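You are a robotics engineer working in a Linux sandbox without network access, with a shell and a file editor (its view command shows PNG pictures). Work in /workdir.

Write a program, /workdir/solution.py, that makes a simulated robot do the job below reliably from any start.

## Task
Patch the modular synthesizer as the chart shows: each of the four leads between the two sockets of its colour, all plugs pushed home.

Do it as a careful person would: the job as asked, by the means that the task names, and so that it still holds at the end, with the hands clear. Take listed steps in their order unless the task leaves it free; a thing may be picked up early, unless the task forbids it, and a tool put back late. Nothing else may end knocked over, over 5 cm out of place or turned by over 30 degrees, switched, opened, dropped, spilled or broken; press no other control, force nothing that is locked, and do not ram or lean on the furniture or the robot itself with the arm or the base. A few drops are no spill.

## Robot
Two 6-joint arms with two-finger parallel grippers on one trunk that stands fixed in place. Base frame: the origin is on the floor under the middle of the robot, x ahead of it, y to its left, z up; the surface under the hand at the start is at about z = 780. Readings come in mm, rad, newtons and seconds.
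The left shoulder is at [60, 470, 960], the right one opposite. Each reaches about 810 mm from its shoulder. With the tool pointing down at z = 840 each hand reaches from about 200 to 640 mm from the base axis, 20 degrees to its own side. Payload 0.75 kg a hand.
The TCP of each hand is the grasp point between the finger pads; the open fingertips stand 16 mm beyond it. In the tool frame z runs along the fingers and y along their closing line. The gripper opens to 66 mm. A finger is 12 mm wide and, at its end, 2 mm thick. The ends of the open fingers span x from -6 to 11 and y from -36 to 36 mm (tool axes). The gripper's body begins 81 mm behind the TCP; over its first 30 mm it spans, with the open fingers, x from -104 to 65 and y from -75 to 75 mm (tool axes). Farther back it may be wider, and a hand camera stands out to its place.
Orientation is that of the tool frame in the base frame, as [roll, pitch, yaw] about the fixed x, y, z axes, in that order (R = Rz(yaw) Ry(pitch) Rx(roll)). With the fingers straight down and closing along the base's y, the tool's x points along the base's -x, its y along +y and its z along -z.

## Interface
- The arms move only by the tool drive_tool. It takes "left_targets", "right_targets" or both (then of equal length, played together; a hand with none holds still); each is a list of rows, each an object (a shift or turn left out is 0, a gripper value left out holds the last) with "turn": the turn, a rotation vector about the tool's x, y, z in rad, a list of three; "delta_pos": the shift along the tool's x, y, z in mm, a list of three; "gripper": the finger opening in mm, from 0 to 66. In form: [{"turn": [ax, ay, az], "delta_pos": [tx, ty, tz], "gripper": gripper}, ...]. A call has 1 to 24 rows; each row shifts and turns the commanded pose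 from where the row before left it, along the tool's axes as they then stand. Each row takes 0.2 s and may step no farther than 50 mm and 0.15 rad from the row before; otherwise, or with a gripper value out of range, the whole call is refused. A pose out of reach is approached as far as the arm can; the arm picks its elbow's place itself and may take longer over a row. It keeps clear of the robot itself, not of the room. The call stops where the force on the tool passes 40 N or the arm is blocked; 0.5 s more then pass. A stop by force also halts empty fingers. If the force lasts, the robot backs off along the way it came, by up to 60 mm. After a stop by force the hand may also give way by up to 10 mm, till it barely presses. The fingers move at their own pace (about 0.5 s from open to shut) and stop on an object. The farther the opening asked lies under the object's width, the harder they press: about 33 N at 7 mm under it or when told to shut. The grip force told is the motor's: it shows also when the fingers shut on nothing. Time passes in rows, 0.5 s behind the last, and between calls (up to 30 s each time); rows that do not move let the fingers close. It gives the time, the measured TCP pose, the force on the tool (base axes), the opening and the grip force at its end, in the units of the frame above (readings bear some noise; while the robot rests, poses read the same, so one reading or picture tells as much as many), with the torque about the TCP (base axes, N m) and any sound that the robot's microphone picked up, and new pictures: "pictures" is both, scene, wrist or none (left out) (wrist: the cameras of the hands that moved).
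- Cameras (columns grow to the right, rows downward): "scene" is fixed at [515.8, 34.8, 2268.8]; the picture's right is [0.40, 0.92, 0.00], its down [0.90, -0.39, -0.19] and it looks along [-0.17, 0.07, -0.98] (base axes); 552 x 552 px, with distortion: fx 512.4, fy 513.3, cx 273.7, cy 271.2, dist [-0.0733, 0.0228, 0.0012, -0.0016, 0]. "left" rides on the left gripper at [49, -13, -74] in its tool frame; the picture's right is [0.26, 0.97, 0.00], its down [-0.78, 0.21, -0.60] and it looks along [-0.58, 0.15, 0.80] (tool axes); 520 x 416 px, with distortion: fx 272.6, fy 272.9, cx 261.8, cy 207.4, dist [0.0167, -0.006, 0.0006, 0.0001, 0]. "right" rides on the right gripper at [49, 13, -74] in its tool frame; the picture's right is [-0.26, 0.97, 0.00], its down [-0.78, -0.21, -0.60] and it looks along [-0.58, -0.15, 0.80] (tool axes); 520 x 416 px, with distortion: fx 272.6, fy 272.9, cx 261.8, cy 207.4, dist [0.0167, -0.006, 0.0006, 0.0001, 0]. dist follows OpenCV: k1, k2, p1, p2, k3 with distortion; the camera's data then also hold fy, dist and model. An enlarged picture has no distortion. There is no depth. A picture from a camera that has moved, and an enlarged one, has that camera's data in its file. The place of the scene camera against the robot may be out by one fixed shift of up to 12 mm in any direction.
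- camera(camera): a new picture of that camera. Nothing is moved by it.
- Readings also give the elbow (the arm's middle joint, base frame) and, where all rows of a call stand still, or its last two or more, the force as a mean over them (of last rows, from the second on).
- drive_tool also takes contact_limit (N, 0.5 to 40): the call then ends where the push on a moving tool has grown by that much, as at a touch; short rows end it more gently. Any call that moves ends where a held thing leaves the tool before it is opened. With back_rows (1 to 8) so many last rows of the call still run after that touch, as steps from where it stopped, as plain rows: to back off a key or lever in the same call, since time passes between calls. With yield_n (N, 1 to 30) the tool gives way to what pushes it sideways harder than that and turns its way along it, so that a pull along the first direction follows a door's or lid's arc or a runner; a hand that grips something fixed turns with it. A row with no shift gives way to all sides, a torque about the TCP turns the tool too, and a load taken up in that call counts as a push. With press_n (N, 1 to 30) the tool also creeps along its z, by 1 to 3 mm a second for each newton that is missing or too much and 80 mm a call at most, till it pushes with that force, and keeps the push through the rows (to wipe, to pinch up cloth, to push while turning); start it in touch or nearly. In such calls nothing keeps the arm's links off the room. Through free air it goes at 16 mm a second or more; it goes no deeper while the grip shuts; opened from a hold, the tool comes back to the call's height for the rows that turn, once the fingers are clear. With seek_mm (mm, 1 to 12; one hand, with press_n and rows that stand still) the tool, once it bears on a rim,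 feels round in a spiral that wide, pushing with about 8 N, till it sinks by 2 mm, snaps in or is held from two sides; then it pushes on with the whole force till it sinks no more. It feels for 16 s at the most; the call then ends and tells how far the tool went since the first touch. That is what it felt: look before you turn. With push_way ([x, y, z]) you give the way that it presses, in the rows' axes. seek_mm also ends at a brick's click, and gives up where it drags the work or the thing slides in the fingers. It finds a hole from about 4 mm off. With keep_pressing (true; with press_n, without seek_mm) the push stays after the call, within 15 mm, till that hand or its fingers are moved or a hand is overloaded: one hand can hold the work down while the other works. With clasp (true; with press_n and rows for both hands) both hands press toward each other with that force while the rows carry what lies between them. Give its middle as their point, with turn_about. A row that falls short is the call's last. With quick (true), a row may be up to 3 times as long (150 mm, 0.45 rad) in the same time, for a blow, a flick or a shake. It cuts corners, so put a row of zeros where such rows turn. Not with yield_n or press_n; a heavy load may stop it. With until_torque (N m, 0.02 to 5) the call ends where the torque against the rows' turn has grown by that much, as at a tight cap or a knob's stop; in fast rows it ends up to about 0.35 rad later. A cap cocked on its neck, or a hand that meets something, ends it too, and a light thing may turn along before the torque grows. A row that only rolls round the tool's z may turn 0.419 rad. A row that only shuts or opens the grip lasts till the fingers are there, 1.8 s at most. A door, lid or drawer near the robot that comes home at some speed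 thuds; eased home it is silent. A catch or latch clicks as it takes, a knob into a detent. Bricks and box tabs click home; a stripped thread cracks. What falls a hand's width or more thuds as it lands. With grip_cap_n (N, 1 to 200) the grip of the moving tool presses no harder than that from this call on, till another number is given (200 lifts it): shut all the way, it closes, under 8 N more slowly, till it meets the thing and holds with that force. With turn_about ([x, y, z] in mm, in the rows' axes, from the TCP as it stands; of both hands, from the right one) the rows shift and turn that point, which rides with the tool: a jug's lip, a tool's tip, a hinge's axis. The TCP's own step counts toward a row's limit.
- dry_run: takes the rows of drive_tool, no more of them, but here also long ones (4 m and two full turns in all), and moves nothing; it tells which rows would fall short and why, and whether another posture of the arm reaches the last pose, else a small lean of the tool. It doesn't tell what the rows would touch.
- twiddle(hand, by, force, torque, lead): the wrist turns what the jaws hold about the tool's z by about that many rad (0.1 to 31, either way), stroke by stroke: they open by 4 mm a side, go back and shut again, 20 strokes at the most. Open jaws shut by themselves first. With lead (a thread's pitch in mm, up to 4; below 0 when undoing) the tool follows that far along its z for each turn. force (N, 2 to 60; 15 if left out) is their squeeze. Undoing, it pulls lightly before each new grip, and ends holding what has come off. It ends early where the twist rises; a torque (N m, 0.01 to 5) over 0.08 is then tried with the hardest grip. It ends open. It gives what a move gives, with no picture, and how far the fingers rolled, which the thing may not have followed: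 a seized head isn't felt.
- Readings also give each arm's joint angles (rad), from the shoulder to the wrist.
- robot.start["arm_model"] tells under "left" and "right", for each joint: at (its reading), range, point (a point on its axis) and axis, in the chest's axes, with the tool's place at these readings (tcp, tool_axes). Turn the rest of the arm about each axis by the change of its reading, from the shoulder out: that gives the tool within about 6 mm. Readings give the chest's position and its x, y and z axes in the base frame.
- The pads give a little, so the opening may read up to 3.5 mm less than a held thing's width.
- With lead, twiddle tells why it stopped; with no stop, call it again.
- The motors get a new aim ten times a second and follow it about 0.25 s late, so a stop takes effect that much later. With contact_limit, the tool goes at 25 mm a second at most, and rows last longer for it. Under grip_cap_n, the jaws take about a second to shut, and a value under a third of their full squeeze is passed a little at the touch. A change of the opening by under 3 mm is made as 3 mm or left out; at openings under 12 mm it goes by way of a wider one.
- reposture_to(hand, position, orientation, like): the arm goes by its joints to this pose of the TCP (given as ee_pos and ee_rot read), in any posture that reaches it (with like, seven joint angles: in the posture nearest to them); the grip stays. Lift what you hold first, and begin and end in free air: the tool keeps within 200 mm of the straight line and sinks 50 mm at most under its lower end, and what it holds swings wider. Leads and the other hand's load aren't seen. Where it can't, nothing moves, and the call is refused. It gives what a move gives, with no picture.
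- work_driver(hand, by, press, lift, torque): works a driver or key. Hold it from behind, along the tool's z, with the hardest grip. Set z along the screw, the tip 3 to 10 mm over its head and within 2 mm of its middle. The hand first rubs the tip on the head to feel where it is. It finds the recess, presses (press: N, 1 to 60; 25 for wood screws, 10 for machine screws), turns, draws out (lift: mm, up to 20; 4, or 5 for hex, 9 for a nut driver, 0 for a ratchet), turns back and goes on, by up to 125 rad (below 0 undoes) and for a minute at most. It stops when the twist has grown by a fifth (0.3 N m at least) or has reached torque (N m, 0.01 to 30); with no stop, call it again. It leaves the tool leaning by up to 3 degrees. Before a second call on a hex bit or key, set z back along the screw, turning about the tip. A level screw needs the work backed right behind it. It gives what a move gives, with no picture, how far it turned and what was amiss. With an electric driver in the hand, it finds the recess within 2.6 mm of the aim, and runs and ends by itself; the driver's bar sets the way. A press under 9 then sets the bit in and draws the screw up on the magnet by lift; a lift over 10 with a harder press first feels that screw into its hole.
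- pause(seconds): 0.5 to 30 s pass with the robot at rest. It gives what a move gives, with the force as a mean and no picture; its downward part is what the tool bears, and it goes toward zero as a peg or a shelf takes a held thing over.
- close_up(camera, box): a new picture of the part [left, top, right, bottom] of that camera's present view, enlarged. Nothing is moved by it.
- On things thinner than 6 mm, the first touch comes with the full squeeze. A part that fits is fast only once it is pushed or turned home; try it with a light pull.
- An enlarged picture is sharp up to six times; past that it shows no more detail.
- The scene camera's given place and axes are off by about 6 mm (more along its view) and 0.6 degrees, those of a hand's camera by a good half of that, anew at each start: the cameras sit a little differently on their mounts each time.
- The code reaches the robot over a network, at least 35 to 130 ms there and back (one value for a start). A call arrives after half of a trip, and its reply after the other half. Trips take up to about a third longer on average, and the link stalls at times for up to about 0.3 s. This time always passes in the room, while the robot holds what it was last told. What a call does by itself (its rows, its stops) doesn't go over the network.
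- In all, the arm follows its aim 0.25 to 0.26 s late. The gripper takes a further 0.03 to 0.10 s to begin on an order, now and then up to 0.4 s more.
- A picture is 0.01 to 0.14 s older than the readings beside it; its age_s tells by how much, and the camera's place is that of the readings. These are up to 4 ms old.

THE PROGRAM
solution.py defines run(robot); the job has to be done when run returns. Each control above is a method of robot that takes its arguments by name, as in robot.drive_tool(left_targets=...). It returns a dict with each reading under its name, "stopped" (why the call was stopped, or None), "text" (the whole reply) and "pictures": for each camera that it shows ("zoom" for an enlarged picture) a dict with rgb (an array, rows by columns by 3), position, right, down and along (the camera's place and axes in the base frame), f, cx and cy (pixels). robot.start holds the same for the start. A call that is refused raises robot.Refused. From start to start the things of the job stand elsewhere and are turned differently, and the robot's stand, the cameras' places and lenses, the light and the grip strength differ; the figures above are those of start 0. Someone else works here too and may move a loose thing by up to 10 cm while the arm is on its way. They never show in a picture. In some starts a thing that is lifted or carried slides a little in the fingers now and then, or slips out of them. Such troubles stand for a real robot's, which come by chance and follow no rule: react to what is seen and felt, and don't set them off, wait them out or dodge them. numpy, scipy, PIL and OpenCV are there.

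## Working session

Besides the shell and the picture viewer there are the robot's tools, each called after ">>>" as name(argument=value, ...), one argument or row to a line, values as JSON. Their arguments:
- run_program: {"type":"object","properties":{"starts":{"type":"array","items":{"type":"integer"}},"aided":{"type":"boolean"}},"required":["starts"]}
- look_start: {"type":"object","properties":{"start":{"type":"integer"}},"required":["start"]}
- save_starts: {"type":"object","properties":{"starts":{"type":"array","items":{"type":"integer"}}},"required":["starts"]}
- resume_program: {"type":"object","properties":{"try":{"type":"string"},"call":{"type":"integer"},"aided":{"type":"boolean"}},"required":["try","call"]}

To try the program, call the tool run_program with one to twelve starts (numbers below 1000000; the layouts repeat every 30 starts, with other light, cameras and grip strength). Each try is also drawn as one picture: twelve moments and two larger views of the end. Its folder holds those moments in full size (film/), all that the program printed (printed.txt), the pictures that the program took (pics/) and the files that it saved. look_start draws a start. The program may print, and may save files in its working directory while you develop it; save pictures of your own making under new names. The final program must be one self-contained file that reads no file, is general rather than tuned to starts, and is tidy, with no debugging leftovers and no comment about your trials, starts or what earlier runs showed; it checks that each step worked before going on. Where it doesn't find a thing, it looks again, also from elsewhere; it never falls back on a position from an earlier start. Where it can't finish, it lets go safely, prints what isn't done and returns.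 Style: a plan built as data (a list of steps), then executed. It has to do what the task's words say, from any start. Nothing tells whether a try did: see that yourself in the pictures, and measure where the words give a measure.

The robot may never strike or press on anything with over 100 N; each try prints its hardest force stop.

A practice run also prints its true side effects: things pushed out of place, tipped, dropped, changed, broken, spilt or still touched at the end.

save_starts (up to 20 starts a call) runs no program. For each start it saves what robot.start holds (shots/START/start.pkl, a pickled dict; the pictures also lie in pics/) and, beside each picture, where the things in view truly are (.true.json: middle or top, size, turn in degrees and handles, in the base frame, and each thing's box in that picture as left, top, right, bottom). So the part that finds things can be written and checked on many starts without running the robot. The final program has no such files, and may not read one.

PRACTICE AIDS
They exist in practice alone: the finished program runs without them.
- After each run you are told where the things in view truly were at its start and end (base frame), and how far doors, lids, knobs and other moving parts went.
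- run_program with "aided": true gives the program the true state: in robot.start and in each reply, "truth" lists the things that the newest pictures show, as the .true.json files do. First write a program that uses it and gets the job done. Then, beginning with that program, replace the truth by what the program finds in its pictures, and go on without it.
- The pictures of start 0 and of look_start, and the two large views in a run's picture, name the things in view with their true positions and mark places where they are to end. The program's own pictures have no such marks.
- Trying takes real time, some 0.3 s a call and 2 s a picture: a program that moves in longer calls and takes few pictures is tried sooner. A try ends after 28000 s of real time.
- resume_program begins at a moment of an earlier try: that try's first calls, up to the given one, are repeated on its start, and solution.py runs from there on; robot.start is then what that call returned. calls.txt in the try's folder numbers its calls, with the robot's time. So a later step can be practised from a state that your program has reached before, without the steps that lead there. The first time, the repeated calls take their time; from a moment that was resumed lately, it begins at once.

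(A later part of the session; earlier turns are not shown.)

```bash
cd /workdir; cat src/e_room.py; sed -n 1,411p src/f_plan.py
```

```text
# ---------------------------------------------------------------- the chart and the other things on the desk

class Chart:
    """The card that leans on the desk. It shows the panel's sockets, coloured where a lead goes."""

    HALF = np.array([160.0, 102.0])
    LEAN = pose(spin([np.radians(32), 0, 0]))
    HEIGHT = 55.0

    def __init__(self):
        self.pose = None
        # How well it fitted the scene camera's picture when it was found.
        self.match = 0

    @staticmethod
    def dot(socket):
        u, v = SOCKETS[socket]
        return np.array([1.03 * u - 0.5, 1.27 * v - 15, 0])

    def face(self, step):
        u, v = np.meshgrid(np.arange(-185, 185.1, step), np.arange(-127, 127.1, step))
        face = np.where((abs(u) < self.HALF[0]) & (abs(v) < self.HALF[1]), 5.3, 4.0)
        face[(abs(abs(abs(u) - 61) - 61) < 29.5) & (v > -95) & (v < 66)] = 5.0
        return cv2.GaussianBlur(face.astype(np.float32), (0, 0), 0.7)

    def fits(self, view, levels, step, reach):
        """The best fit of the card where it leans on each of the level frames, best first: (score, pose)."""
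        image, face, eye, found = np.log(view.rgb[..., 2].astype(np.float32) + 30), self.face(step), view.pose[:3, 3], []
        for level in levels:
            score, T = view.search(image, face, step, [level @ self.LEAN], reach)
            sight = T[:3, 3] - eye
            found.append((score, pose(T[:3, :3], eye + sight * (DESK + self.HEIGHT - eye[2]) / sight[2])))
        return sorted(found, key=score_of, reverse=True)

    def candidates(self, view):
        """The few places on the desk at which a view shows something like the card."""
        levels = [level @ pose(position=(0, back, 0))
                  for level in facing_robot(DESK + self.HEIGHT)[::2] for back in range(-420, 421, 35)]
        found = []
        for _, T in self.fits(view, levels, 5, (1000, 170)):
            if all(np.linalg.norm((T - other)[:3, 3]) > 150 for other in found):
                found.append(T)
        return found[:3]

    def refine(self, view, T):
        """The best fit near a pose: (score, pose)."""
        for step, turn in ((3, 0.05), (1.5, 0.012)):
            levels = [nudged(T @ inverse(self.LEAN), (0, 0, 0, 0, 0, turn * k)) for k in range(-3, 4)]
            score, T = self.fits(view, levels, step, (230, 200))[0]
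        return score, T

    def read(self, view, T):
        """The two sockets of each colour on a card at this pose, or None if the view does not show them."""
        patch = np.array([(u, v, 0) for u in range(-4, 5) for v in range(-4, 5)])
        pixels = view.project(place(T, [self.dot(socket) + patch for socket in SOCKETS]))
        pairs = {}
        for colour in COLOURS:
            share = (view.sample(tint(view, colour), pixels) > 0).mean(1)
            pairs[colour] = [socket for socket, part in zip(SOCKETS, share) if part > 0.55]
        return pairs if all(len(pair) == 2 for pair in pairs.values()) else None


def from_post(points, foot, radius, height):
    across = np.linalg.norm(points[..., :2] - foot[:2], axis=-1)
    return from_box(np.stack([across, points[..., 2] - foot[2]], -1), (-radius, -99), (radius, height))


class Room:
    """What a hand has to keep clear of."""

    STEP = 4.0
    XS, YS = np.arange(100, 900, STEP), np.arange(-900, 900, STEP)
    # Other gear on the desk is taken to be this high.
    GEAR_HEIGHT = 70.0

    def __init__(self, panel, chart):
        self.panel, self.chart = panel, chart
        self.from_gear = None
        # The sockets in which plugs stand, with their colours.
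        self.filled = {}
        # Points along the cords that start from those plugs, but for the lead in hand.
        self.cords = np.empty((0, 3))

    def survey(self, view):
        """Maps all that covers the desk's wood, but for the synthesizer, the chart and the leads."""
        a, b = hues(view.rgb)
        brown, glare = (b - a > -0.1) & (b - 1.5 * a < 0.22), view.rgb[..., 0] > 251
        wood = brown & (glare | (a > 0.43 * np.median(a[brown & (a > 0.2) & (view.rgb[..., 0] > 100)])))
        x, y = np.meshgrid(self.XS, self.YS)
        gear = np.ones(x.shape, bool)
        for height in (35, 0):
            points = np.stack([x, y, np.full(x.shape, DESK + height)], -1)
            bare = view.sample(wood.astype(np.float32), view.project(points)) > 0.5
            sight = unit(view.pose[:3, 3] - points)
            known = np.min([self.from_known(points + sight * length) for length in range(0, 121, 15)], axis=0) < 12
            gear &= ~bare & ~known
        kernel = cv2.getStructuringElement(cv2.MORPH_ELLIPSE, (5, 5))
        open_desk = cv2.morphologyEx(bare.astype(np.uint8), cv2.MORPH_OPEN, kernel, iterations=2)
        edge = np.median(self.XS[open_desk[abs(self.YS) < 450].argmax(1)])
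        gear = (gear & (x > edge + 15)).astype(np.uint8)
        # What is no wider than a plug with its shadow is not gear.
        for operation, times in ((cv2.MORPH_OPEN, 1), (cv2.MORPH_CLOSE, 1), (cv2.MORPH_OPEN, 2), (cv2.MORPH_CLOSE, 3)):
            gear = cv2.morphologyEx(gear, operation, kernel, iterations=times)
        self.from_gear = self.STEP * (cv2.distanceTransform(1 - gear, cv2.DIST_L2, 5) - cv2.distanceTransform(gear, cv2.DIST_L2, 5))

    def from_known(self, points):
        on_panel = place(inverse(self.panel.pose), points)
        on_chart = place(inverse(self.chart.pose), points)
        footprint = place(self.chart.LEAN, on_chart)
        half = self.chart.HALF * (1, self.chart.LEAN[1, 1])
        chart = np.maximum(on_chart[..., 2], from_box(footprint, (*-half, -99), (*half, self.chart.HEIGHT)))
        return np.minimum(from_box(on_panel, (*-CASE, -99), (*CASE, 0)), chart)

    def solid(self, points):
        return (self.from_known(points) < -2) | (points[..., 2] < DESK - 2)

    def from_cords(self, points):
        return cKDTree(self.cords).query(points)[0]

    def from_arches(self, points):
        """How far points are from the space in which cords arch."""
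        space = from_box(place(inverse(self.panel.pose), points), (-240, -110, -99), (240, 90, 120))
        return np.minimum(space, self.from_cords(points) - 22)

    def lookup(self, grid, points):
        cells = np.round((points[..., :2] - (self.XS[0], self.YS[0])) / self.STEP).astype(int)
        return grid[cells[..., 1].clip(0, len(self.YS) - 1), cells[..., 0].clip(0, len(self.XS) - 1)]

    def caught(self, cord):
        """The number of the point at which a traced cord runs in under other gear, or None."""
        cord = cord[:int(CORD / CORD_STEP)]
        outside = self.lookup(self.from_gear, cord)
        touching = np.flatnonzero((outside < 5) & (cord[:, 2] < DESK + 12))
        if len(touching) and (outside.min() < -3 or len(cord) - touching[-1] < 6 and len(cord) * CORD_STEP < CORD - 20):
            return max(1, touching[0])
        return None

    def away_from_gear(self, point):
        rows, columns = np.nonzero(self.from_gear < 0)
        steps = point[:2] - np.stack([self.XS[columns], self.YS[rows]], 1)
        return heading(bearing(steps[np.linalg.norm(steps, axis=1) < 110].sum(0)))

    def clearance(self, points, but=None):
        """How far points are from all things, but for the plug in the socket named."""
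        across, above = self.lookup(self.from_gear, points), points[..., 2] - DESK - self.GEAR_HEIGHT
        gear = np.hypot(np.maximum(across, 0), np.maximum(above, 0)) + np.minimum(np.maximum(across, above), 0)
        posts = [from_post(points, foot, 10, 17) for foot in place(self.panel.pose, np.pad(KNOBS, ((0, 0), (0, 1))))]
        posts += [from_post(points, self.panel.socket(socket), radius, height)
                  for socket in self.filled if socket != but for radius, height in ((RADIUS, 26), (2.5, 42))]
        return np.min([points[..., 2] - DESK, self.from_known(points), gear,
                       from_box(points, *ROBOT_BASE), *posts], axis=0)


# ---------------------------------------------------------------- choosing grasps, viewpoints and ways

APART, LOOSE = 24, 16  # the opening of the fingers before they take a plug, and when they let go of it
HOVER = 16  # the height of the pin over the panel while it is measured

# Grasps as (side, angle): the usual ones for a plug that lies flat, and for one whose cord holds its tail up.
FLAT, RAISED = ((1, 52), (-1, 45)), ((1, 45), (1, 38))

# How far the fingers may reach past a plug's axis, and at what cost. A cord's place is less sure, so deeper is better there.
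DEPTHS, CORD_DEPTHS = ((6.5, 0), (4.5, 0.2), (3, 1.5)), ((14, -1), (10, -0.6))

Grasp = namedtuple("Grasp", "cost hand handle held under approach pick end posts", defaults=(None, None, None))
# A place at which to take a lead: a plug, or a piece of cord so far behind the loose plug that is treated as one.
# The cords are the points that the hand has to mind there; the fellow is the lead's other plug, if that is loose too.
# Caught is the number of the point at which the plug's cord runs under other gear.
Handle = namedtuple("Handle", "plug cords fellow caught behind loose", defaults=(None, None, None, 0, None))
Post = namedtuple("Post", "way distance joints line body")


def hold(side, degrees, depth=5):
    """A plug between the fingers, at an angle to them, and the way square to it in which they come on (tool axes).

    With side 1 its pin points to the side of the hand's camera, which then has a good view of it."""
    angle = np.radians(degrees)
    way = np.array([side * np.sin(angle), 0, np.cos(angle)])
    under = np.array([-side * np.cos(angle), 0, np.sin(angle)])
    corners = np.array([(x, 0, FINGER_END) for x in finger_size(0)[:2]])
    return Plug(way * ((corners @ way).max() + 20 - MIDDLE) + under * ((corners @ under).max() - depth), way), under


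def tool_for(held, under, plug, approach):
    """The pose of the tool that has a held plug where another is, the fingers coming on in the given way."""
    R = axes(plug.way, approach) @ axes(held.way, under).T
    return pose(R, plug.middle - R @ held.middle)


def standing(socket, height):
    """A plug upright over a socket's mouth, with its tip at that height."""
    return Plug(socket + (height + MIDDLE) * UP, -UP)


def lying(tip, azimuth, dip):
    """A plug with its tip on the desk."""
    return Plug(tip - 4 * np.sin(dip) * UP - MIDDLE * slope(azimuth, dip), slope(azimuth, dip))


def rising(T):
    """The way up in which the fingers leave what lies between them untouched."""
    return unit(UP - 0.95 * T[2, 1] * T[:3, 1])


def cord_handles(cord, others, anchored, loose):
    """Handles on a traced cord, near its loose plug: at its far end if the trace began at an anchored plug."""
    along = np.arange(len(cord)) * CORD_STEP
    behind = LENGTH - MIDDLE + (CORD - along if anchored else along)
    return [Handle(Plug(cord[k], (cord[k + 2] - cord[k - 2]) * (1 if anchored else -1)),
                   np.vstack([others, cord[abs(along - along[k]) > 45]]), behind=behind[k], loose=loose)
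            for k in range(2, len(cord) - 3, 3) if 40 < behind[k] < 175]


def within_tether(point, handle, anchor):
    return anchor is None or np.linalg.norm(point - anchor) < CORD - handle.behind - 20


class Planner:
    def __init__(self, room, hands):
        self.room, self.hands = room, hands
        self.random = np.random.default_rng(0)
        # Where leads were reached for, and where they were let go of, since a plug last went in.
        self.picked, self.laid = [], []

    def other(self, hand):
        return self.hands[hand is self.hands[0]]

    def roominess(self, T, opening=APART, held=None, but=None, spare=0):
        """The hand's least clearance, less so much to spare, in shares of what each part of it needs."""
        points = hand_shape(opening)
        needed = np.clip(2 + 0.1 * (FINGER_END - points[:, 2]), 2, 14)
        if held is not None:
            points, needed = np.vstack([points, held.at((0, PIN, MIDDLE, LENGTH))]), np.r_[needed, 4, 8, 8, 5]
        return float(((self.room.clearance(place(T, points), but) - spare) / needed).min())

    @staticmethod
    def tightness(roominess):
        return np.inf if roominess < 0.45 else 3 * max(0, 1.6 - roominess) ** 2

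    @staticmethod
    def strain(hand, q):
        """A cost for postures in which the arm is stretched or the wrist nearly straight."""
        return 4 * max(0, 0.9 - q[2]) ** 2 + 6 * max(0, 0.7 - q[4]) ** 2 + 8 * max(0, 0.35 - hand.chain.slack(q))

    @staticmethod
    def snag(T, handle):
        """A cost for the cords that the open hand would pinch or shove as it comes down on a handle."""
        if handle.cords is None:
            return 0
        if handle.behind:
            x, y, z = (local := place(inverse(T), handle.cords)).T
            low, high, _ = finger_size(FINGER_END - z)
            if ((abs(z + 20) < 40) & (x > low - 4) & (x < high + 4) & (abs(y) < APART / 2 + 2)).any():
                return np.inf
            return min(3, 0.3 * (cKDTree(hand_shape(APART)).query(local)[0] < 11).sum())
        # A cord that is shoved close behind its plug takes the plug along.
        lifts = np.arange(0, 110, 4.0)[:, None]
        local = place(inverse(shifted(T, -8 * rising(T))), handle.cords - lifts[..., None] * rising(T))
        shoved = (lifts * (np.min([from_box(local, *box) for box in HAND_BOXES], axis=0) < 2)).max(0)
        return min(4.5, (shoved * np.clip((260 - CORD_STEP * np.arange(len(shoved))) / 160, 0, 1)).max() / 6)

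    def shove(self, poses, opening, held=None):
        """A cost for the patched cords that the hand would meet on its way through the poses, and carry along."""
        if not len(self.room.cords):
            return 0
        local = [place(inverse(T), self.room.cords) for T in poses]
        lengths = [np.linalg.norm(gap(A, B) * (1, 1, 1, 80, 80, 80)) for A, B in zip(poses, poses[1:])]
        counts = [1 + int(length / 8) for length in lengths]
        local = np.concatenate([np.linspace(a, b, count + 1)[1:] for a, b, count in zip(local, local[1:], counts)])
        carried = 10 + np.minimum(np.cumsum(np.repeat(np.divide(lengths, counts), counts)[::-1])[::-1], 70)
        near, gaps = np.linalg.norm(local + 100 * UP, axis=2) < 175, np.full(local.shape[:2], np.inf)
        gaps[near] = np.minimum(from_hand(local[near], opening), np.inf if held is None else held.distance(local[near]))
        return float(np.sqrt((np.clip((7 - gaps) / 8, 0, 1) * carried[:, None]).max(0).sum())) / 6

    def lanes(self, T, held):
        """Straight ways in which a hand may come to hover at T, and then sink: (cost, the step back to where they begin)."""
        back, home = bearing(-T[:3, 2]), shifted(T, -(HOVER + PIN) * UP)
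        yield self.shove([shifted(T, 140 * UP), home], 10, held), 34 * UP
        for turn, rise in itertools.product((0, -0.8, 0.8), (0.8, 0.15)):
            way = slope(back + turn, -rise)
            if all(self.roominess(shifted(T, length * way), 10, held, spare=spare) > 1
< truncated lines 284-345 >
...hat lie in front go first if they can, so that the others are not dragged across them.
            # So do those that go to the middle of the panel, so that no hand has to reach past an arch.
            return total + sum(0.6 * (rows[a] > rows[b]) + 6 * (middles[a] / middles[b] > 1)
                               for (a, _), (b, _) in itertools.combinations(leads, 2))

        left = [[(colour, sockets) for sockets in itertools.permutations(s for s in pairs[colour] if s not in filled) if sockets]
                for colour in pairs]
        best = min((leads for choice in itertools.product(*filter(None, left)) for leads in itertools.permutations(choice)), key=cost)
        self.room.filled = filled
        return [(colour, socket) for colour, sockets in best for socket in sockets]

    def landing(self, plug, fellow, turn):
        """A cost for where a lead's other plug will come to lie, when this one is given a turn and put in first.

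        The cord springs toward the side on which it lay. It should leave that plug off the end of the case."""
        panel = self.room.panel.pose
        u, v, _ = place(inverse(panel), plug.middle)
        toward = -panel[:3, 1] if fellow is None else fellow.middle - plug.middle
        rearward = toward @ panel[:3, 1]
        wanted = panel[:3, :3] @ (np.sign(u), 0.85 * np.sign(rearward), 0)
        cost = min(4, (angle_between(turn @ axes(plug.way, toward)[:, 0], wanted) / 1.1) ** 2)
        return cost + (rearward > 0) * (2 + np.clip(v + rearward, 0, 45) / 15)

    def grasp(self, handles, socket, first, whim=0):
        """The best way to take one of the plugs and push it into the socket, or None. Whim makes the choice vary."""
        found = []
        for hand, side, degrees in itertools.product(self.hands, (-1, 1), (30, 38, 45, 52, 60, 70)):
            picks = [(handle, *pick) for handle in handles
                     for pick in sorted(self.picks(hand, handle, side, degrees), key=cost_of)[:5]]
            ends = self.insertions(hand, socket, side, degrees) if picks else []
            ends = [(cost + whim * self.random.random(), *rest) for cost, *rest in ends]
            bias = ((degrees - 46) / 16) ** 2 + whim * self.random.random()
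            for (handle, taking, held, under, approach, pick), (putting, way, end) in itertools.product(picks, ends):
                plug = handle.plug
                cost = taking + putting + bias + 0.2 * np.abs(end - pick)[3:].sum() + (side < 0) * (0.3 + 2 * abs(plug.way[2]))
                if first:
                    cost += self.landing(plug, handle.fellow, axes(-UP, way) @ axes(plug.way, approach).T)
                    # A hand that comes from the side with the cord toward it sweeps the other plug against the case.
                    cost += 5 * (side < 0) * (abs(way @ self.room.panel.pose[:3, 0]) > 0.75)
                found.append(Grasp(cost, hand, handle, held, under, approach, pick, end))
        found = sorted(found, key=cost_of)[:300]
        found = [grasp._replace(cost=grasp.cost + 0.3 * abs(self.twist(grasp))) for grasp in found]
        target, posts, best = self.room.panel.socket(socket) + (HOVER + 8) * UP, {}, None
        for grasp in sorted(found, key=cost_of):
            if best is not None and grasp.cost > best.cost:
                break
            watcher = self.other(grasp.hand)
            if watcher not in posts:
                ways = [slope(azimuth, dip) for azimuth in np.radians(range(0, 360, 15)) for dip in (0.45, 0.6, 0.8)]
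                posts[watcher] = list(self.lookouts(watcher, target, ways, (340, 430, 540), socket))
            across = grasp.hand.chain.forward(grasp.end)[0][:3, 1]
            ranked = sorted((2 * (0.85 - abs(post.way @ across)) + post.distance / 1000, k)
                            for k, post in enumerate(posts[watcher]) if abs(post.way @ across) > 0.35)
            free = self.unhindered([posts[watcher][k] for _, k in ranked], grasp.hand.body(grasp.end))
            if free:
                cost = grasp.cost + 3 * max(0, 0.65 - abs(free[0].way @ across))
                best = grasp._replace(cost=cost, posts=free) if best is None or cost < best.cost else best
        return best

    def resting_places(self, near, socket, anchor):
        """Places in the open from where a plug is easy to bring to the socket: (cost, its tip, its azimuth).

        The cord runs to the anchor if its other plug is in, else away from the case."""
        panel, found = self.room.panel.pose, []
        ends = {(hand, grasp): min((cost for cost, *_ in self.insertions(hand, socket, *grasp)), default=np.inf)
                for hand in self.hands for grasp in FLAT + ((1, 60),)}
        for u, v in itertools.product((-250, -220, 220, 250), (-80, -40, 0, 40)):
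            spot = place(panel, (u, v, RADIUS - PANEL_HEIGHT))
            if np.linalg.norm(spot - near) > 420 or anchor is not None and np.linalg.norm(spot - anchor) > 250:
                continue
            ahead = bearing(-u * panel[:3, 0] if anchor is None else spot - anchor)
            for turn in (-0.5, 0, 0.5) if anchor is None else (-1.2, -0.6, 0, 0.6, 1.2):
                tip = spot + MIDDLE * heading(ahead + turn)
                handle = Handle(lying(tip, ahead + turn, 0 if anchor is None else 0.15))
                costs = [pick[0] + end for (hand, grasp), end in ends.items() if end < np.inf
                         for pick in self.picks(hand, handle, *grasp)]
                if costs:
                    found.append((min(costs) + abs(turn) + abs(v + 20) / 60, tip, ahead + turn))
        return found

    def lay_downs(self, grasp, places, anchor):
        """Poses of the tool that lay the plug in one of the places, if the cord behind it is straight: (cost, pose)."""
        handle, rear, found = grasp.handle, self.room.panel.pose[:3, 1], []
        bend = 0 if handle.loose is None else np.linalg.norm(handle.loose.middle - handle.plug.at(MIDDLE - handle.behind)) / 30
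        for cost, tip, azimuth in places:
            if handle.fellow is not None:
                # The two plugs of a lead stay on their own sides, and the rear one is moved if it can be.
                side = np.sign((handle.plug.middle - handle.fellow.middle) @ rear)
                step = lying(tip, azimuth, 0).middle - handle.fellow.middle
                if side * step @ rear < 30 or np.linalg.norm(step) > 200:
                    continue
                cost += 2 * (side < 0)
            for dip in (0,) if anchor is None else (0.3, 0.55, 0.8):
                plug = lying(tip, azimuth, dip)
                laid = Plug(plug.at(MIDDLE + handle.behind), plug.way)
                if within_tether(laid.middle, handle, anchor) and (
                        not handle.behind or self.room.clearance(laid.at((0, MIDDLE, LENGTH))).min() > 12 * dip):
                    found.append((cost + dip + bend, laid))
        return [(cost + abs(roll), tool_for(grasp.held, grasp.under, laid, axes(laid.way, -UP) @ heading(roll)))
                for cost, laid in sorted(found, key=cost_of)[:10] for roll in (0, -0.5, 0.5)]

    def drags(self, grasp, places, anchor):
        """Poses of the tool that bring the plug near one of the places, if the cord behind it keeps its shape."""
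        handle, found = grasp.handle, []
        if handle.loose is None or not places:
            return []
        costs, tips, azimuths = (np.array(column) for column in zip(*places))
        pivot, T = pose(position=handle.plug.middle), tool_for(grasp.held, grasp.under, handle.plug, grasp.approach)
        for turn, way, length in itertools.product((-1.2, -0.6, 0, 0.6, 1.2), np.arange(12) * np.pi / 6, (30, 55, 80, 110)):
            move = nudged(pivot, np.r_[length * heading(way), turn * UP]) @ inverse(pivot)
            plug = handle.loose.moved(move)
            if within_tether(place(move, handle.plug.middle), handle, anchor):
                off = np.linalg.norm((tips - plug.at(0))[:, :2], axis=1) / 25 + 1 - np.cos(azimuths - bearing(plug.way))
                found.append(((costs + off).min() + 0.5 * abs(turn), plug, move @ T))
        return [(cost, T) for cost, plug, T in sorted(found, key=cost_of)[:12]
                if self.room.from_known(plug.at((0, MIDDLE, LENGTH))).min() > 20]

    def shift(self, handles, endings, whim=0):
        """The best way to take a lead by one of the handles, at any angle, and bring it to one of the endings; or None."""
        picks = []
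        for handle, hand, side, degrees in itertools.product(handles, self.hands, (-1, 1), (45, 60, 75, 90)):
            bias = ((degrees - 80) / 35) ** 2 + (handle.behind / 75) ** 2 + whim * self.random.random()
            bias += 3.5 * sum(np.linalg.norm(handle.plug.middle - old) < 18 for old in self.picked)
            picks += [Grasp(cost + bias, hand, handle, *rest)
                      for cost, *rest in sorted(self.picks(hand, handle, side, degrees), key=cost_of)[:2]]
        best = Grasp(np.inf, *[None] * 5)
        for grasp in sorted(picks, key=cost_of):
            for then, T in endings(grasp) if grasp.cost < best.cost else ():
                cost = grasp.cost + then + 2.5 * sum(np.linalg.norm(T[:3, 3] - old) < 22 for old in self.laid)
                if cost < best.cost:
                    T = shifted(T, 2.5 * UP)
                    cost += self.tightness(self.roominess(T))
                    end = grasp.hand.posture(T) if cost < best.cost else None
                    if end is not None:
                        cost += self.strain(grasp.hand, end) + 0.4 * np.abs(end - grasp.pick)[3:].sum()
                        best = min(best, grasp._replace(cost=cost, end=end), key=cost_of)
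        return best if best.hand else None

    @staticmethod
    def twist(grasp):
        """How far the plug, and its cord with it, turns about its own axis on the way to the socket."""
        turns = [grasp.hand.chain.forward(q)[0][:3, :3] for q in np.linspace(grasp.pick, grasp.end, 8)]
        return sum(spin_of(a.T @ b) @ grasp.held.way for a, b in zip(turns, turns[1:]))

    def lookouts(self, hand, target, ways, distances, but=None):
        """Postures, clear of the cords, from which a hand's camera sees the target; in the order of the ways."""
        for way in ways:
            line = target - np.outer(np.arange(14, 340, 6), way)
            if self.room.clearance(line, but).min() < 3 or but and self.room.from_cords(line).min() < 5:
                continue
            for distance in distances:
                for q in hand.viewpoints(target, way, distance):
                    T = hand.chain.forward(q)[0]
                    if self.roominess(shifted(T, -30 * UP), 66) > 1.5 and self.room.from_arches(place(T, hand_shape(66))).min() > 0:
                        yield Post(way, distance, q, line[5:], hand.body(q))
                        break

    @staticmethod
    def unhindered(posts, body):
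        """The posts that the other arm's body neither crowds nor blinds."""
        tree = cKDTree(body)
        return [post for post in posts if tree.query(post.line)[0].min() > 16 and tree.query(post.body)[0].min() > 85]

    def crossing(self, hand, end, point, height, detour):
        """The postures at which a way that rises, crosses and sinks again turns. A detour bends it toward the robot."""
        stops = []
        for q in (hand.joints, end):
            T = hand.chain.forward(q)[0]
            rise = DESK + height - place(T, point)[2]
            raised = (hand.chain.solve(shifted(T, rise * (UP - inward * unit(T[:3, 3] - hand.chain.shoulder))), q)
                      for inward in (0, 0.5) if rise > 5)
            stops.append(next((high for high in raised if high is not None and high[2] > 0.4), q))
        if detour:
            between = np.mean(stops, axis=0)
            R = hand.chain.forward(between)[0][:3, :3]
            middle = np.mean([place(hand.chain.forward(q)[0], point) for q in stops], axis=0)
            stops.insert(1, hand.chain.solve(pose(R, middle - detour * self.room.panel.pose[:3, 1] - R @ point), between))
        return [q for q in stops if q is not None and q is not hand.joints and q is not end] + [end]

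    def way_to(self, hand, end, held=None, pace=40, heights=None):
        """A way to a posture that is no higher or longer than it takes to keep clear: (cost, joint angles)."""
        point, opening = FINGER_END * UP if held is None else held.middle, round(hand.opening)
        other = self.other(hand)
        in_the_way = cKDTree(other.body(other.joints))
        heights = heights or ((230, 290, 350) if held is None else (0, 90, 120, 150, 190, 240))
        detours = (0, 60, 120) if held is not None and len(self.room.cords) else (0,)
        best = (np.inf, None)
        for cost, height, detour in sorted((0.1 * 2 ** k + detour / 100, height, detour)
                                           for k, height in enumerate(heights) for detour in detours):
            if cost >= best[0]:
                break
            stops = self.crossing(hand, end, point, height, detour)
            path = [q for a, b in zip([hand.joints] + stops, stops) for q in hand.route(a, b, point, pace)]
            poses = [hand.chain.forward(q)[0] for q in path]
            cost += self.shove([hand.tool] + poses, opening, held)
            if cost < best[0]:
                ends = [place(T, point) for T in (hand.tool, poses[-1])]
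                # Away from its ends, the way has to leave more room.
                spare = [min(30, 0.3 * min(np.linalg.norm(place(T, point) - p) for p in ends)) for T in poses]
                room = min((min(self.roominess(shifted(T, -more * UP), opening, held), in_the_way.query(hand.body(q))[0].min() / 50)
                            for q, T, more in zip(path, poses, spare) if more > 3), default=np.inf)
                best = min(best, (cost + 12 * max(0, 1.1 - room), path), key=cost_of)
        return best

    def way_in(self, hand, end, held):
        """The best way to bring a held plug to hover at a posture, up to where its last, straight lane begins."""
        T, best = hand.chain.forward(end)[0], (np.inf, [end])
        for lane, step in sorted(self.lanes(T, held), key=cost_of):
            start = hand.chain.solve(shifted(T, step), end) if lane + 0.3 < best[0] else None
            if start is not None:
                cost, path = self.way_to(hand, start, held, 30)
                best = min(best, (lane + cost, path), key=cost_of)
        return best[1]

    def way_out(self, T):
        """The best step to take an open hand out from between the cords."""
        back = bearing(-T[:3, 2])
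        ways = [(0, -T[:3, 2]), (0.5, UP)] + [(0.5, slope(back + turn, -rise)) for turn in (0, -0.8, 0.8) for rise in (0.8, 0.15)]
        return 60 * min(ways, key=lambda way: way[0] + self.shove([T, shifted(T, 110 * way[1])], LOOSE) + max(
            self.tightness(self.roominess(shifted(T, length * way[1]), LOOSE)) for length in (20, 40, 60)))[1]
```

```bash
cd /workdir; sed -n 1,330p src/g_job.py
```

```text
# ---------------------------------------------------------------- the steps of the job

HOME = 0.8  # a plug that is seen to stand less proud than this is home


class Job:
    def __init__(self, robot):
        self.refused = robot.Refused
        self.hands = [Hand(robot, "left"), Hand(robot, "right")]
        self.scene = Camera(robot, "scene")
        self.panel, self.chart = Panel(), Chart()
        self.room = Room(self.panel, self.chart)
        self.planner = Planner(self.room, self.hands)
        self.pairs, self.rows = None, {}
        # For each filled socket, how far from home its plug was last seen to be.
        self.heights = {}
        self.attempts = Counter()
        self.carried = None

    def look(self, hand, target=None, width=0, doubt=1.5):
        view = hand.look(target, width)
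        view.fingers, view.doubt = [(each.tool, each.opening) for each in self.hands], doubt
        return view

    def travel(self, hand, end, held=None, grip=None, pace=40, heights=None):
        hand.follow(self.planner.way_to(hand, end, held, pace, heights)[1], grip)

    def park(self, *hands):
        for hand in hands or self.hands:
            if np.abs(hand.joints - hand.parked).max() > 0.1:
                if self.room.from_gear is None:
                    hand.go(hand.parked)
                else:
                    self.travel(hand, hand.parked)

    # -- finding things

    def wide_views(self):
        """The desk as a whole: from above and then, should that not do, from each hand."""
        yield self.scene.look()
        for hand, (across, dip) in itertools.product(self.hands, ((560, 1.45), (80, 1.2))):
            target = np.array([380, across * hand.sign, DESK])
            for q in itertools.islice(hand.viewpoints(target, slope(bearing(target - hand.chain.shoulder), dip), 500), 1):
                hand.go(q, grip=66)
                view = hand.look()
                self.park()
                yield view

    def find_panel(self):
        for wide in self.wide_views():
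            _, rough = self.panel.search(wide)
            score, self.panel.pose = self.panel.search(self.scene.look(rough[:3, 3], 700))
            views = [self.scene.look(place(self.panel.pose, (u, 0, 0)), 210) for u in (-75, 75)]
            if score > 0.6 and self.panel.locate(views, doubt=(15, 15, 15, 0.002, 0.002, 0.05)) >= 20:
                self.scene.pose = views[0].pose
                self.panel.learn(views)
                return
        raise Trouble("the synthesizer is not to be seen")

    def find_chart(self):
        """Of the things that look like the chart, takes the one that fits best; one that can be read goes first."""
        best = (0.55, None)
        for wide in self.wide_views():
            for rough in self.chart.candidates(wide):
                for view in (wide, self.scene.look(rough[:3, 3], 460)):
                    score, found = self.chart.refine(view, rough)
                    best = max(best, (score + (self.chart.read(view, found) is not None), found), key=score_of)
            if best[0] > 0.8:
                break
        if best[1] is None:
            raise Trouble("the chart is not to be seen")
        wide = self.scene.look()
        self.chart.pose, self.chart.match = best[1], self.chart.refine(wide, best[1])[0]
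        self.room.survey(wide)

    def read_chart(self):
        self.survey()
        middle = place(self.chart.pose, (0, -45, 0))
        from_hands = (view for _, view in self.close_views(middle, 4, 520, dips=(1.15, 1.35), distances=(470, 400, 330)))
        for view in itertools.chain([self.scene.look(middle, 500)], from_hands):
            self.pairs = self.chart.read(view, self.chart.refine(view, self.chart.pose)[1])
            if self.pairs is not None:
                return
        raise Trouble("the chart cannot be read")

    def survey(self):
        """Looks at the desk anew, since things on it may have been moved."""
        self.park()
        wide = self.scene.look()
        for _ in range(2):
            view = self.scene.look(self.panel.pose[:3, 3], 360)
            if self.panel.locate([view], 12, doubt=(15, 15, 0.01, 1e-5, 1e-5, 0.05)) >= 20:
                break
            _, self.panel.pose = self.panel.search(wide)
        else:
            raise Trouble("the synthesizer is not to be seen")
        found = self.scene.pose @ inverse(view.pose) @ self.panel.pose
        if np.abs(gap(self.panel.pose, found) * (1, 1, 0, 0, 0, 150)).max() > 1:
            self.panel.pose = found
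        score, found = self.chart.refine(wide, self.chart.pose)
        if score < self.chart.match - 0.12:
            self.find_chart()
        elif score > 0.6:
            self.chart.pose = found
        self.room.survey(wide)

    def sight_panel(self, hand, views, reach):
        count = self.panel.locate(views, reach)
        if count >= 15:
            hand.learn(views[0].pose)
        return count >= 15

    def calibrate(self, side):
        """Fits a hand's model to views of the panel from several sides."""
        hand = self.hands[side == "right"]
        target = place(self.panel.pose, (-90 * hand.sign, -10, 0))
        ways = [slope(0, 1.5)] + [slope(hand.sign * azimuth, dip) for azimuth in (-1.7, -0.85, 0, 0.85) for dip in (1.3, 0.85)]
        options = [q for way in ways for q in hand.viewpoints(target, way, 230)
                   if self.planner.roominess(shifted(hand.chain.forward(q)[0], -40 * UP), 66) > 1]
        tried = []
        while len(hand.sightings) < 4:
            if len(tried) == min(9, len(options)):
                raise Trouble(f"the {hand.side} hand's camera does not find the panel")
            tried.append(max(options, key=lambda q: min((np.linalg.norm((q - old)[3:] * (1, 1.5, 0.7)) for old in tried), default=0)))
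            self.travel(hand, tried[-1])
            view = hand.look()
            self.panel.locate_roughly(view)
            self.sight_panel(hand, [view], 5)
        self.park()

    def close_views(self, target, count, width=200, dips=(0.95, 1.15), distances=(270, 330, 400), but=None):
        """Views of a place from different sides, one by one, first by the nearer hand."""
        used = []
        for hand in sorted(self.hands, key=lambda hand: np.linalg.norm(target - hand.chain.shoulder)):
            ahead, other = bearing(target - hand.chain.shoulder), self.planner.other(hand)
            ways = [slope(ahead + turn, dip) for dip in dips for turn in (0.7, -0.7, 1.4, -1.4, 0.35, -0.35, 0, 2.2, -2.2)]
            for post in self.planner.lookouts(hand, target, ways, distances, but):
                if all(angle_between(post.way, way) > 0.4 for way in used) and self.planner.unhindered([post], other.body(other.parked)):
                    self.park(other)
                    self.travel(hand, post.joints, grip=50)
                    used.append(post.way)
                    yield hand, self.look(hand, target, width)
                    if len(used) == count:
                        return

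    def sightlines(self, view, colour, near):
        """For each patch in a view that looks like a loose plug of the colour, the points where that plug may be."""
        eye, found = view.pose[:3, 3], []
        for pixel in blobs(view, colour, near):
            ray = view.ray(pixel)
            line = eye + np.outer((DESK + np.arange(3, 130, 1.5) - eye[2]) / ray[2], ray)
            taken = [np.linalg.norm(line - standing(self.panel.socket(socket), -PIN).middle, axis=1).min() < 8
                     for socket, its in self.room.filled.items() if its == colour]
            on_chart = from_box(place(inverse(self.chart.pose), line), (*-self.chart.HALF, 0), (*self.chart.HALF, 0)).min() < 2
            if any(taken) or on_chart or np.linalg.norm(line[0] - self.panel.pose[:3, 3]) > 480:
                continue
            line = line[self.room.from_known(line) > 2]
            if len(line):
                _, (share,) = Plug.guess([view], colour, line[:1]).fit([view], colour)
                found.append((share - 0.3 * (self.room.lookup(self.room.from_gear, line[0]) < 0), line))
        return [line for share, line in sorted(found, key=score_of, reverse=True) if share > 0.35]

    def overviews(self, colour):
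        """Views in which to seek a lead, from above and then from the hands: (view, the place it is aimed at)."""
        side = np.sign(np.mean([SOCKETS[socket][0] for socket in self.pairs[colour]]))
        for u in (220, 0, -220):
            spot = place(self.panel.pose, (u * side, -20, -40))
            self.park()
            yield self.scene.look(spot, 480), spot
        for u, v in itertools.product((250, 0, -250), (-110, 10)):
            spot = place(self.panel.pose, (u * side, v, -40))
            for _, view in self.close_views(spot + 30 * UP, 2, 480, distances=(400, 330, 270)):
                yield view, spot

    def find_leads(self):
        """Notes how far back on the desk each lead lies."""
        for colour in self.pairs:
            view, spot = next(self.overviews(colour))
            rows = [place(inverse(self.panel.pose), line[0])[1] for line in self.sightlines(view, colour, spot)[:2]]
            self.rows[colour] = np.mean(rows) if rows else 0

    def note_filled(self, colour, socket):
        self.room.filled[socket] = colour
        self.heights.pop(socket, None)

    def is_seated(self, plug):
        return any(np.linalg.norm((plug.middle - self.panel.socket(socket)) * (1, 1, 0.25)) < 10 and plug.way[2] < -0.9
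                   for socket in self.room.filled)

    def find_plugs(self, colour, count, thorough):
        """Up to so many loose plugs of the colour that lie together, as handles."""
        tried = []
        for overview, spot in itertools.islice(self.overviews(colour), None if thorough else 2):
            lines = self.sightlines(overview, colour, spot)
            for line in lines[:3]:
                if any(np.linalg.norm(line - old, axis=1).min() < 12 for old in tried):
                    continue
                near = [line] + [other for other in lines if 0 < np.linalg.norm(other[0] - line[0]) < 150][:count - 1]
                tried += [other[0] for other in near]
                views, wides, plugs = [overview], [overview], []
                target, width = (line[0] + near[-1][0]) / 2 + 10 * UP, 170 + np.linalg.norm(near[-1][0] - line[0])
                for hand, view in self.close_views(target, 4, width):
                    views.append(view)
                    wides.append(self.look(hand, target, 520))
                    fits = [Plug.find(views, colour, other) for other in near] if len(views) > 2 else []
                    plugs = [plug for plug, shares in fits if sum(share > 0.6 for share in shares) >= 3 and not self.is_seated(plug)]
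                    if len(plugs) == len(near) or fits and max(max(shares[1:]) for _, shares in fits) < 0.45:
                        break
                if plugs:
                    pair = plugs if np.linalg.norm(plugs[-1].middle - plugs[0].middle) > 9 else [plugs[0], None]
                    cords = [trace(wides, colour, plug, self.room.solid) for plug in pair if plug]
                    return [Handle(plug, cord, fellow, self.room.caught(cord) if count == 2 else None)
                            for plug, cord, fellow in zip(pair, cords, pair[::-1])]
        return []

    def cord_views(self, target):
        self.park()
        return [self.scene.look(target, 560)] + [view for _, view in self.close_views(target, 4, 560, distances=(400, 330, 270))]

    def map_cords(self, but):
        """Traces the cords that start from sockets, but for the one of this colour."""
        plugs = [(colour, standing(self.panel.socket(socket), -PIN)) for socket, colour in self.room.filled.items() if colour != but]
        views = self.cord_views(self.panel.pose[:3, 3] + 70 * UP) if plugs else []
        self.room.cords = np.empty((0, 3))
        for colour, plug in plugs:
            if self.room.from_cords(plug.middle) > 6:
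                self.room.cords = np.vstack([self.room.cords, trace(views, colour, plug, self.room.solid)])

    # -- taking a plug and pushing it in

    def follow_plug(self, hand, plug, colour):
        """Where a plug under the hand now is: the hand may have shoved its cord."""
        if abs(plug.way @ unit(plug.middle - (hand.tool @ hand.mount)[:3, 3])) > 0.78:
            return plug  # seen from its end, it cannot be placed any better
        views = [self.look(hand, plug.middle, 120, doubt=0.3)]
        seen, (share,) = plug.fit(views, colour, doubt=(1.5, 0.04))
        if share < 0.65:
            moved = plug.search(views, colour, 0, [(10, 0, 0), (0, 10, 0)], [0.2 * UP, 0.12 * np.cross(UP, plug.way)])
            moved, (better,) = moved.fit(views, colour, doubt=(3, 0.1), ties=[(0, UP, 0.7)])
            if better > share + 0.15:
                seen, share = moved, better
        if share < 0.4:
            raise Trouble(f"the {colour} plug is no longer where it was")
        return seen

    def grip(self, grasp, colour):
        """Shuts the fingers on the plug; returns where it then is in the hand."""
        hand, plug, by_cord = grasp.hand, grasp.handle.plug, grasp.handle.behind > 0

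        def over(height):
            T = tool_for(grasp.held, grasp.under, plug, grasp.approach)
            q = hand.chain.solve(shifted(T, height * rising(T)), grasp.pick)
            if q is None or self.planner.roominess(shifted(T, max(4, height) * rising(T))) < 0.1:
                raise Trouble(f"the {colour} plug is out of reach")
            return q

        def followed():
            return plug if by_cord else self.follow_plug(hand, plug, colour)

        self.park(self.planner.other(hand))
        self.travel(hand, over(35), grip=APART)
        hand.go(over(18), pace=15)
        plug = followed()
        hand.go(over(6), pace=10)
        for _ in range(3):
            T = hand.chain.forward(over(-0.5))[0]
            for _ in range(4):
                hand.edge(T, FINGER_END * UP, push=1)
                if np.linalg.norm(gap(hand.tool, T)[:3]) < 1.5:
                    break
            before, plug = plug, followed()
            if np.linalg.norm(plug.middle - before.middle) < 2.5:
                break
        if np.linalg.norm(plug.middle - before.middle) > 7:
            raise Trouble(f"the {colour} plug slides away from the hand")
        hand.send([hand.aims] * 5, grip=0)
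        if not by_cord:
            self.check_grip(hand)
        held = plug.moved(inverse(hand.tool))
        return Plug(held.middle * (1, 0, 1), held.way * (1, 0, 1))

    def take(self, grasp, colour):
        """Picks the lead up; returns where its plug, or the piece of cord, then is in the hand."""
        hand, held = grasp.hand, self.grip(grasp, colour)
        self.carried = (hand, held, shifted(hand.tool, 2 * UP), hand.joints)
        hand.move_by(35 * rising(hand.tool), pace=15)
        if hand.opening < 0.7:
            raise Trouble(f"the {colour} lead is not in the fingers")
        return held

    def lay_down(self, hand, held, T, near, heights=None):
        """Brings the tool to a pose, in a posture near the given one, and lets go. What it holds comes down trailing."""
        trailing = 0 if heights is None else 25 * (T[:3, :3] @ held.way) * (1, 1, 0)
        above, down = (hand.chain.solve(shifted(T, step), near) for step in (30 * UP + trailing, 0))
        if above is None or down is None:
            raise Trouble("the place for the plug is out of reach")
        self.travel(hand, above, held, pace=25, heights=heights)
        hand.go(down, pace=10)
        self.release(hand)

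    def release(self, hand):
        hand.rest(grip=APART)
        self.carried = None
        self.planner.laid.append(hand.tool[:3, 3])
        hand.move_by(35 * rising(hand.tool), pace=15)

    def free(self, hand, held, handle):
        """Draws a held lead straight up from where it runs under other gear: a pull along the desk would drag that gear."""
        spot = handle.cords[handle.caught]
        outward = (spot - hand.chain.shoulder) * (1, 1, 0)
        for height, pace in ((handle.caught * CORD_STEP, 25), (CORD + LENGTH + 10, 7)):
            goal = spot + 25 * self.room.away_from_gear(spot) + height * UP
            for tilt in (0, 0.4, 0.8):
                R = spin(tilt * unit(np.cross(hand.tool[:3, 2], outward))) @ hand.tool[:3, :3]
                q = hand.chain.solve(pose(R, goal - R @ held.middle), hand.joints)
                if q is not None and q[2] > 0.4:
                    hand.go(q, held.middle, pace)
                    break

    def shift(self, colour, socket, handles, anchor, whim):
        """Lays a loose plug where it is better to be had, taking it by its cord if need be; tells whether it could."""
        loose = handles[0].plug if handles else None
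        start = loose if anchor is None else standing(anchor, -PIN)
        places = self.planner.resting_places(start.middle, socket, anchor)

        def endings(grasp):
            return self.planner.lay_downs(grasp, places, anchor) + self.planner.drags(grasp, places, anchor)
```

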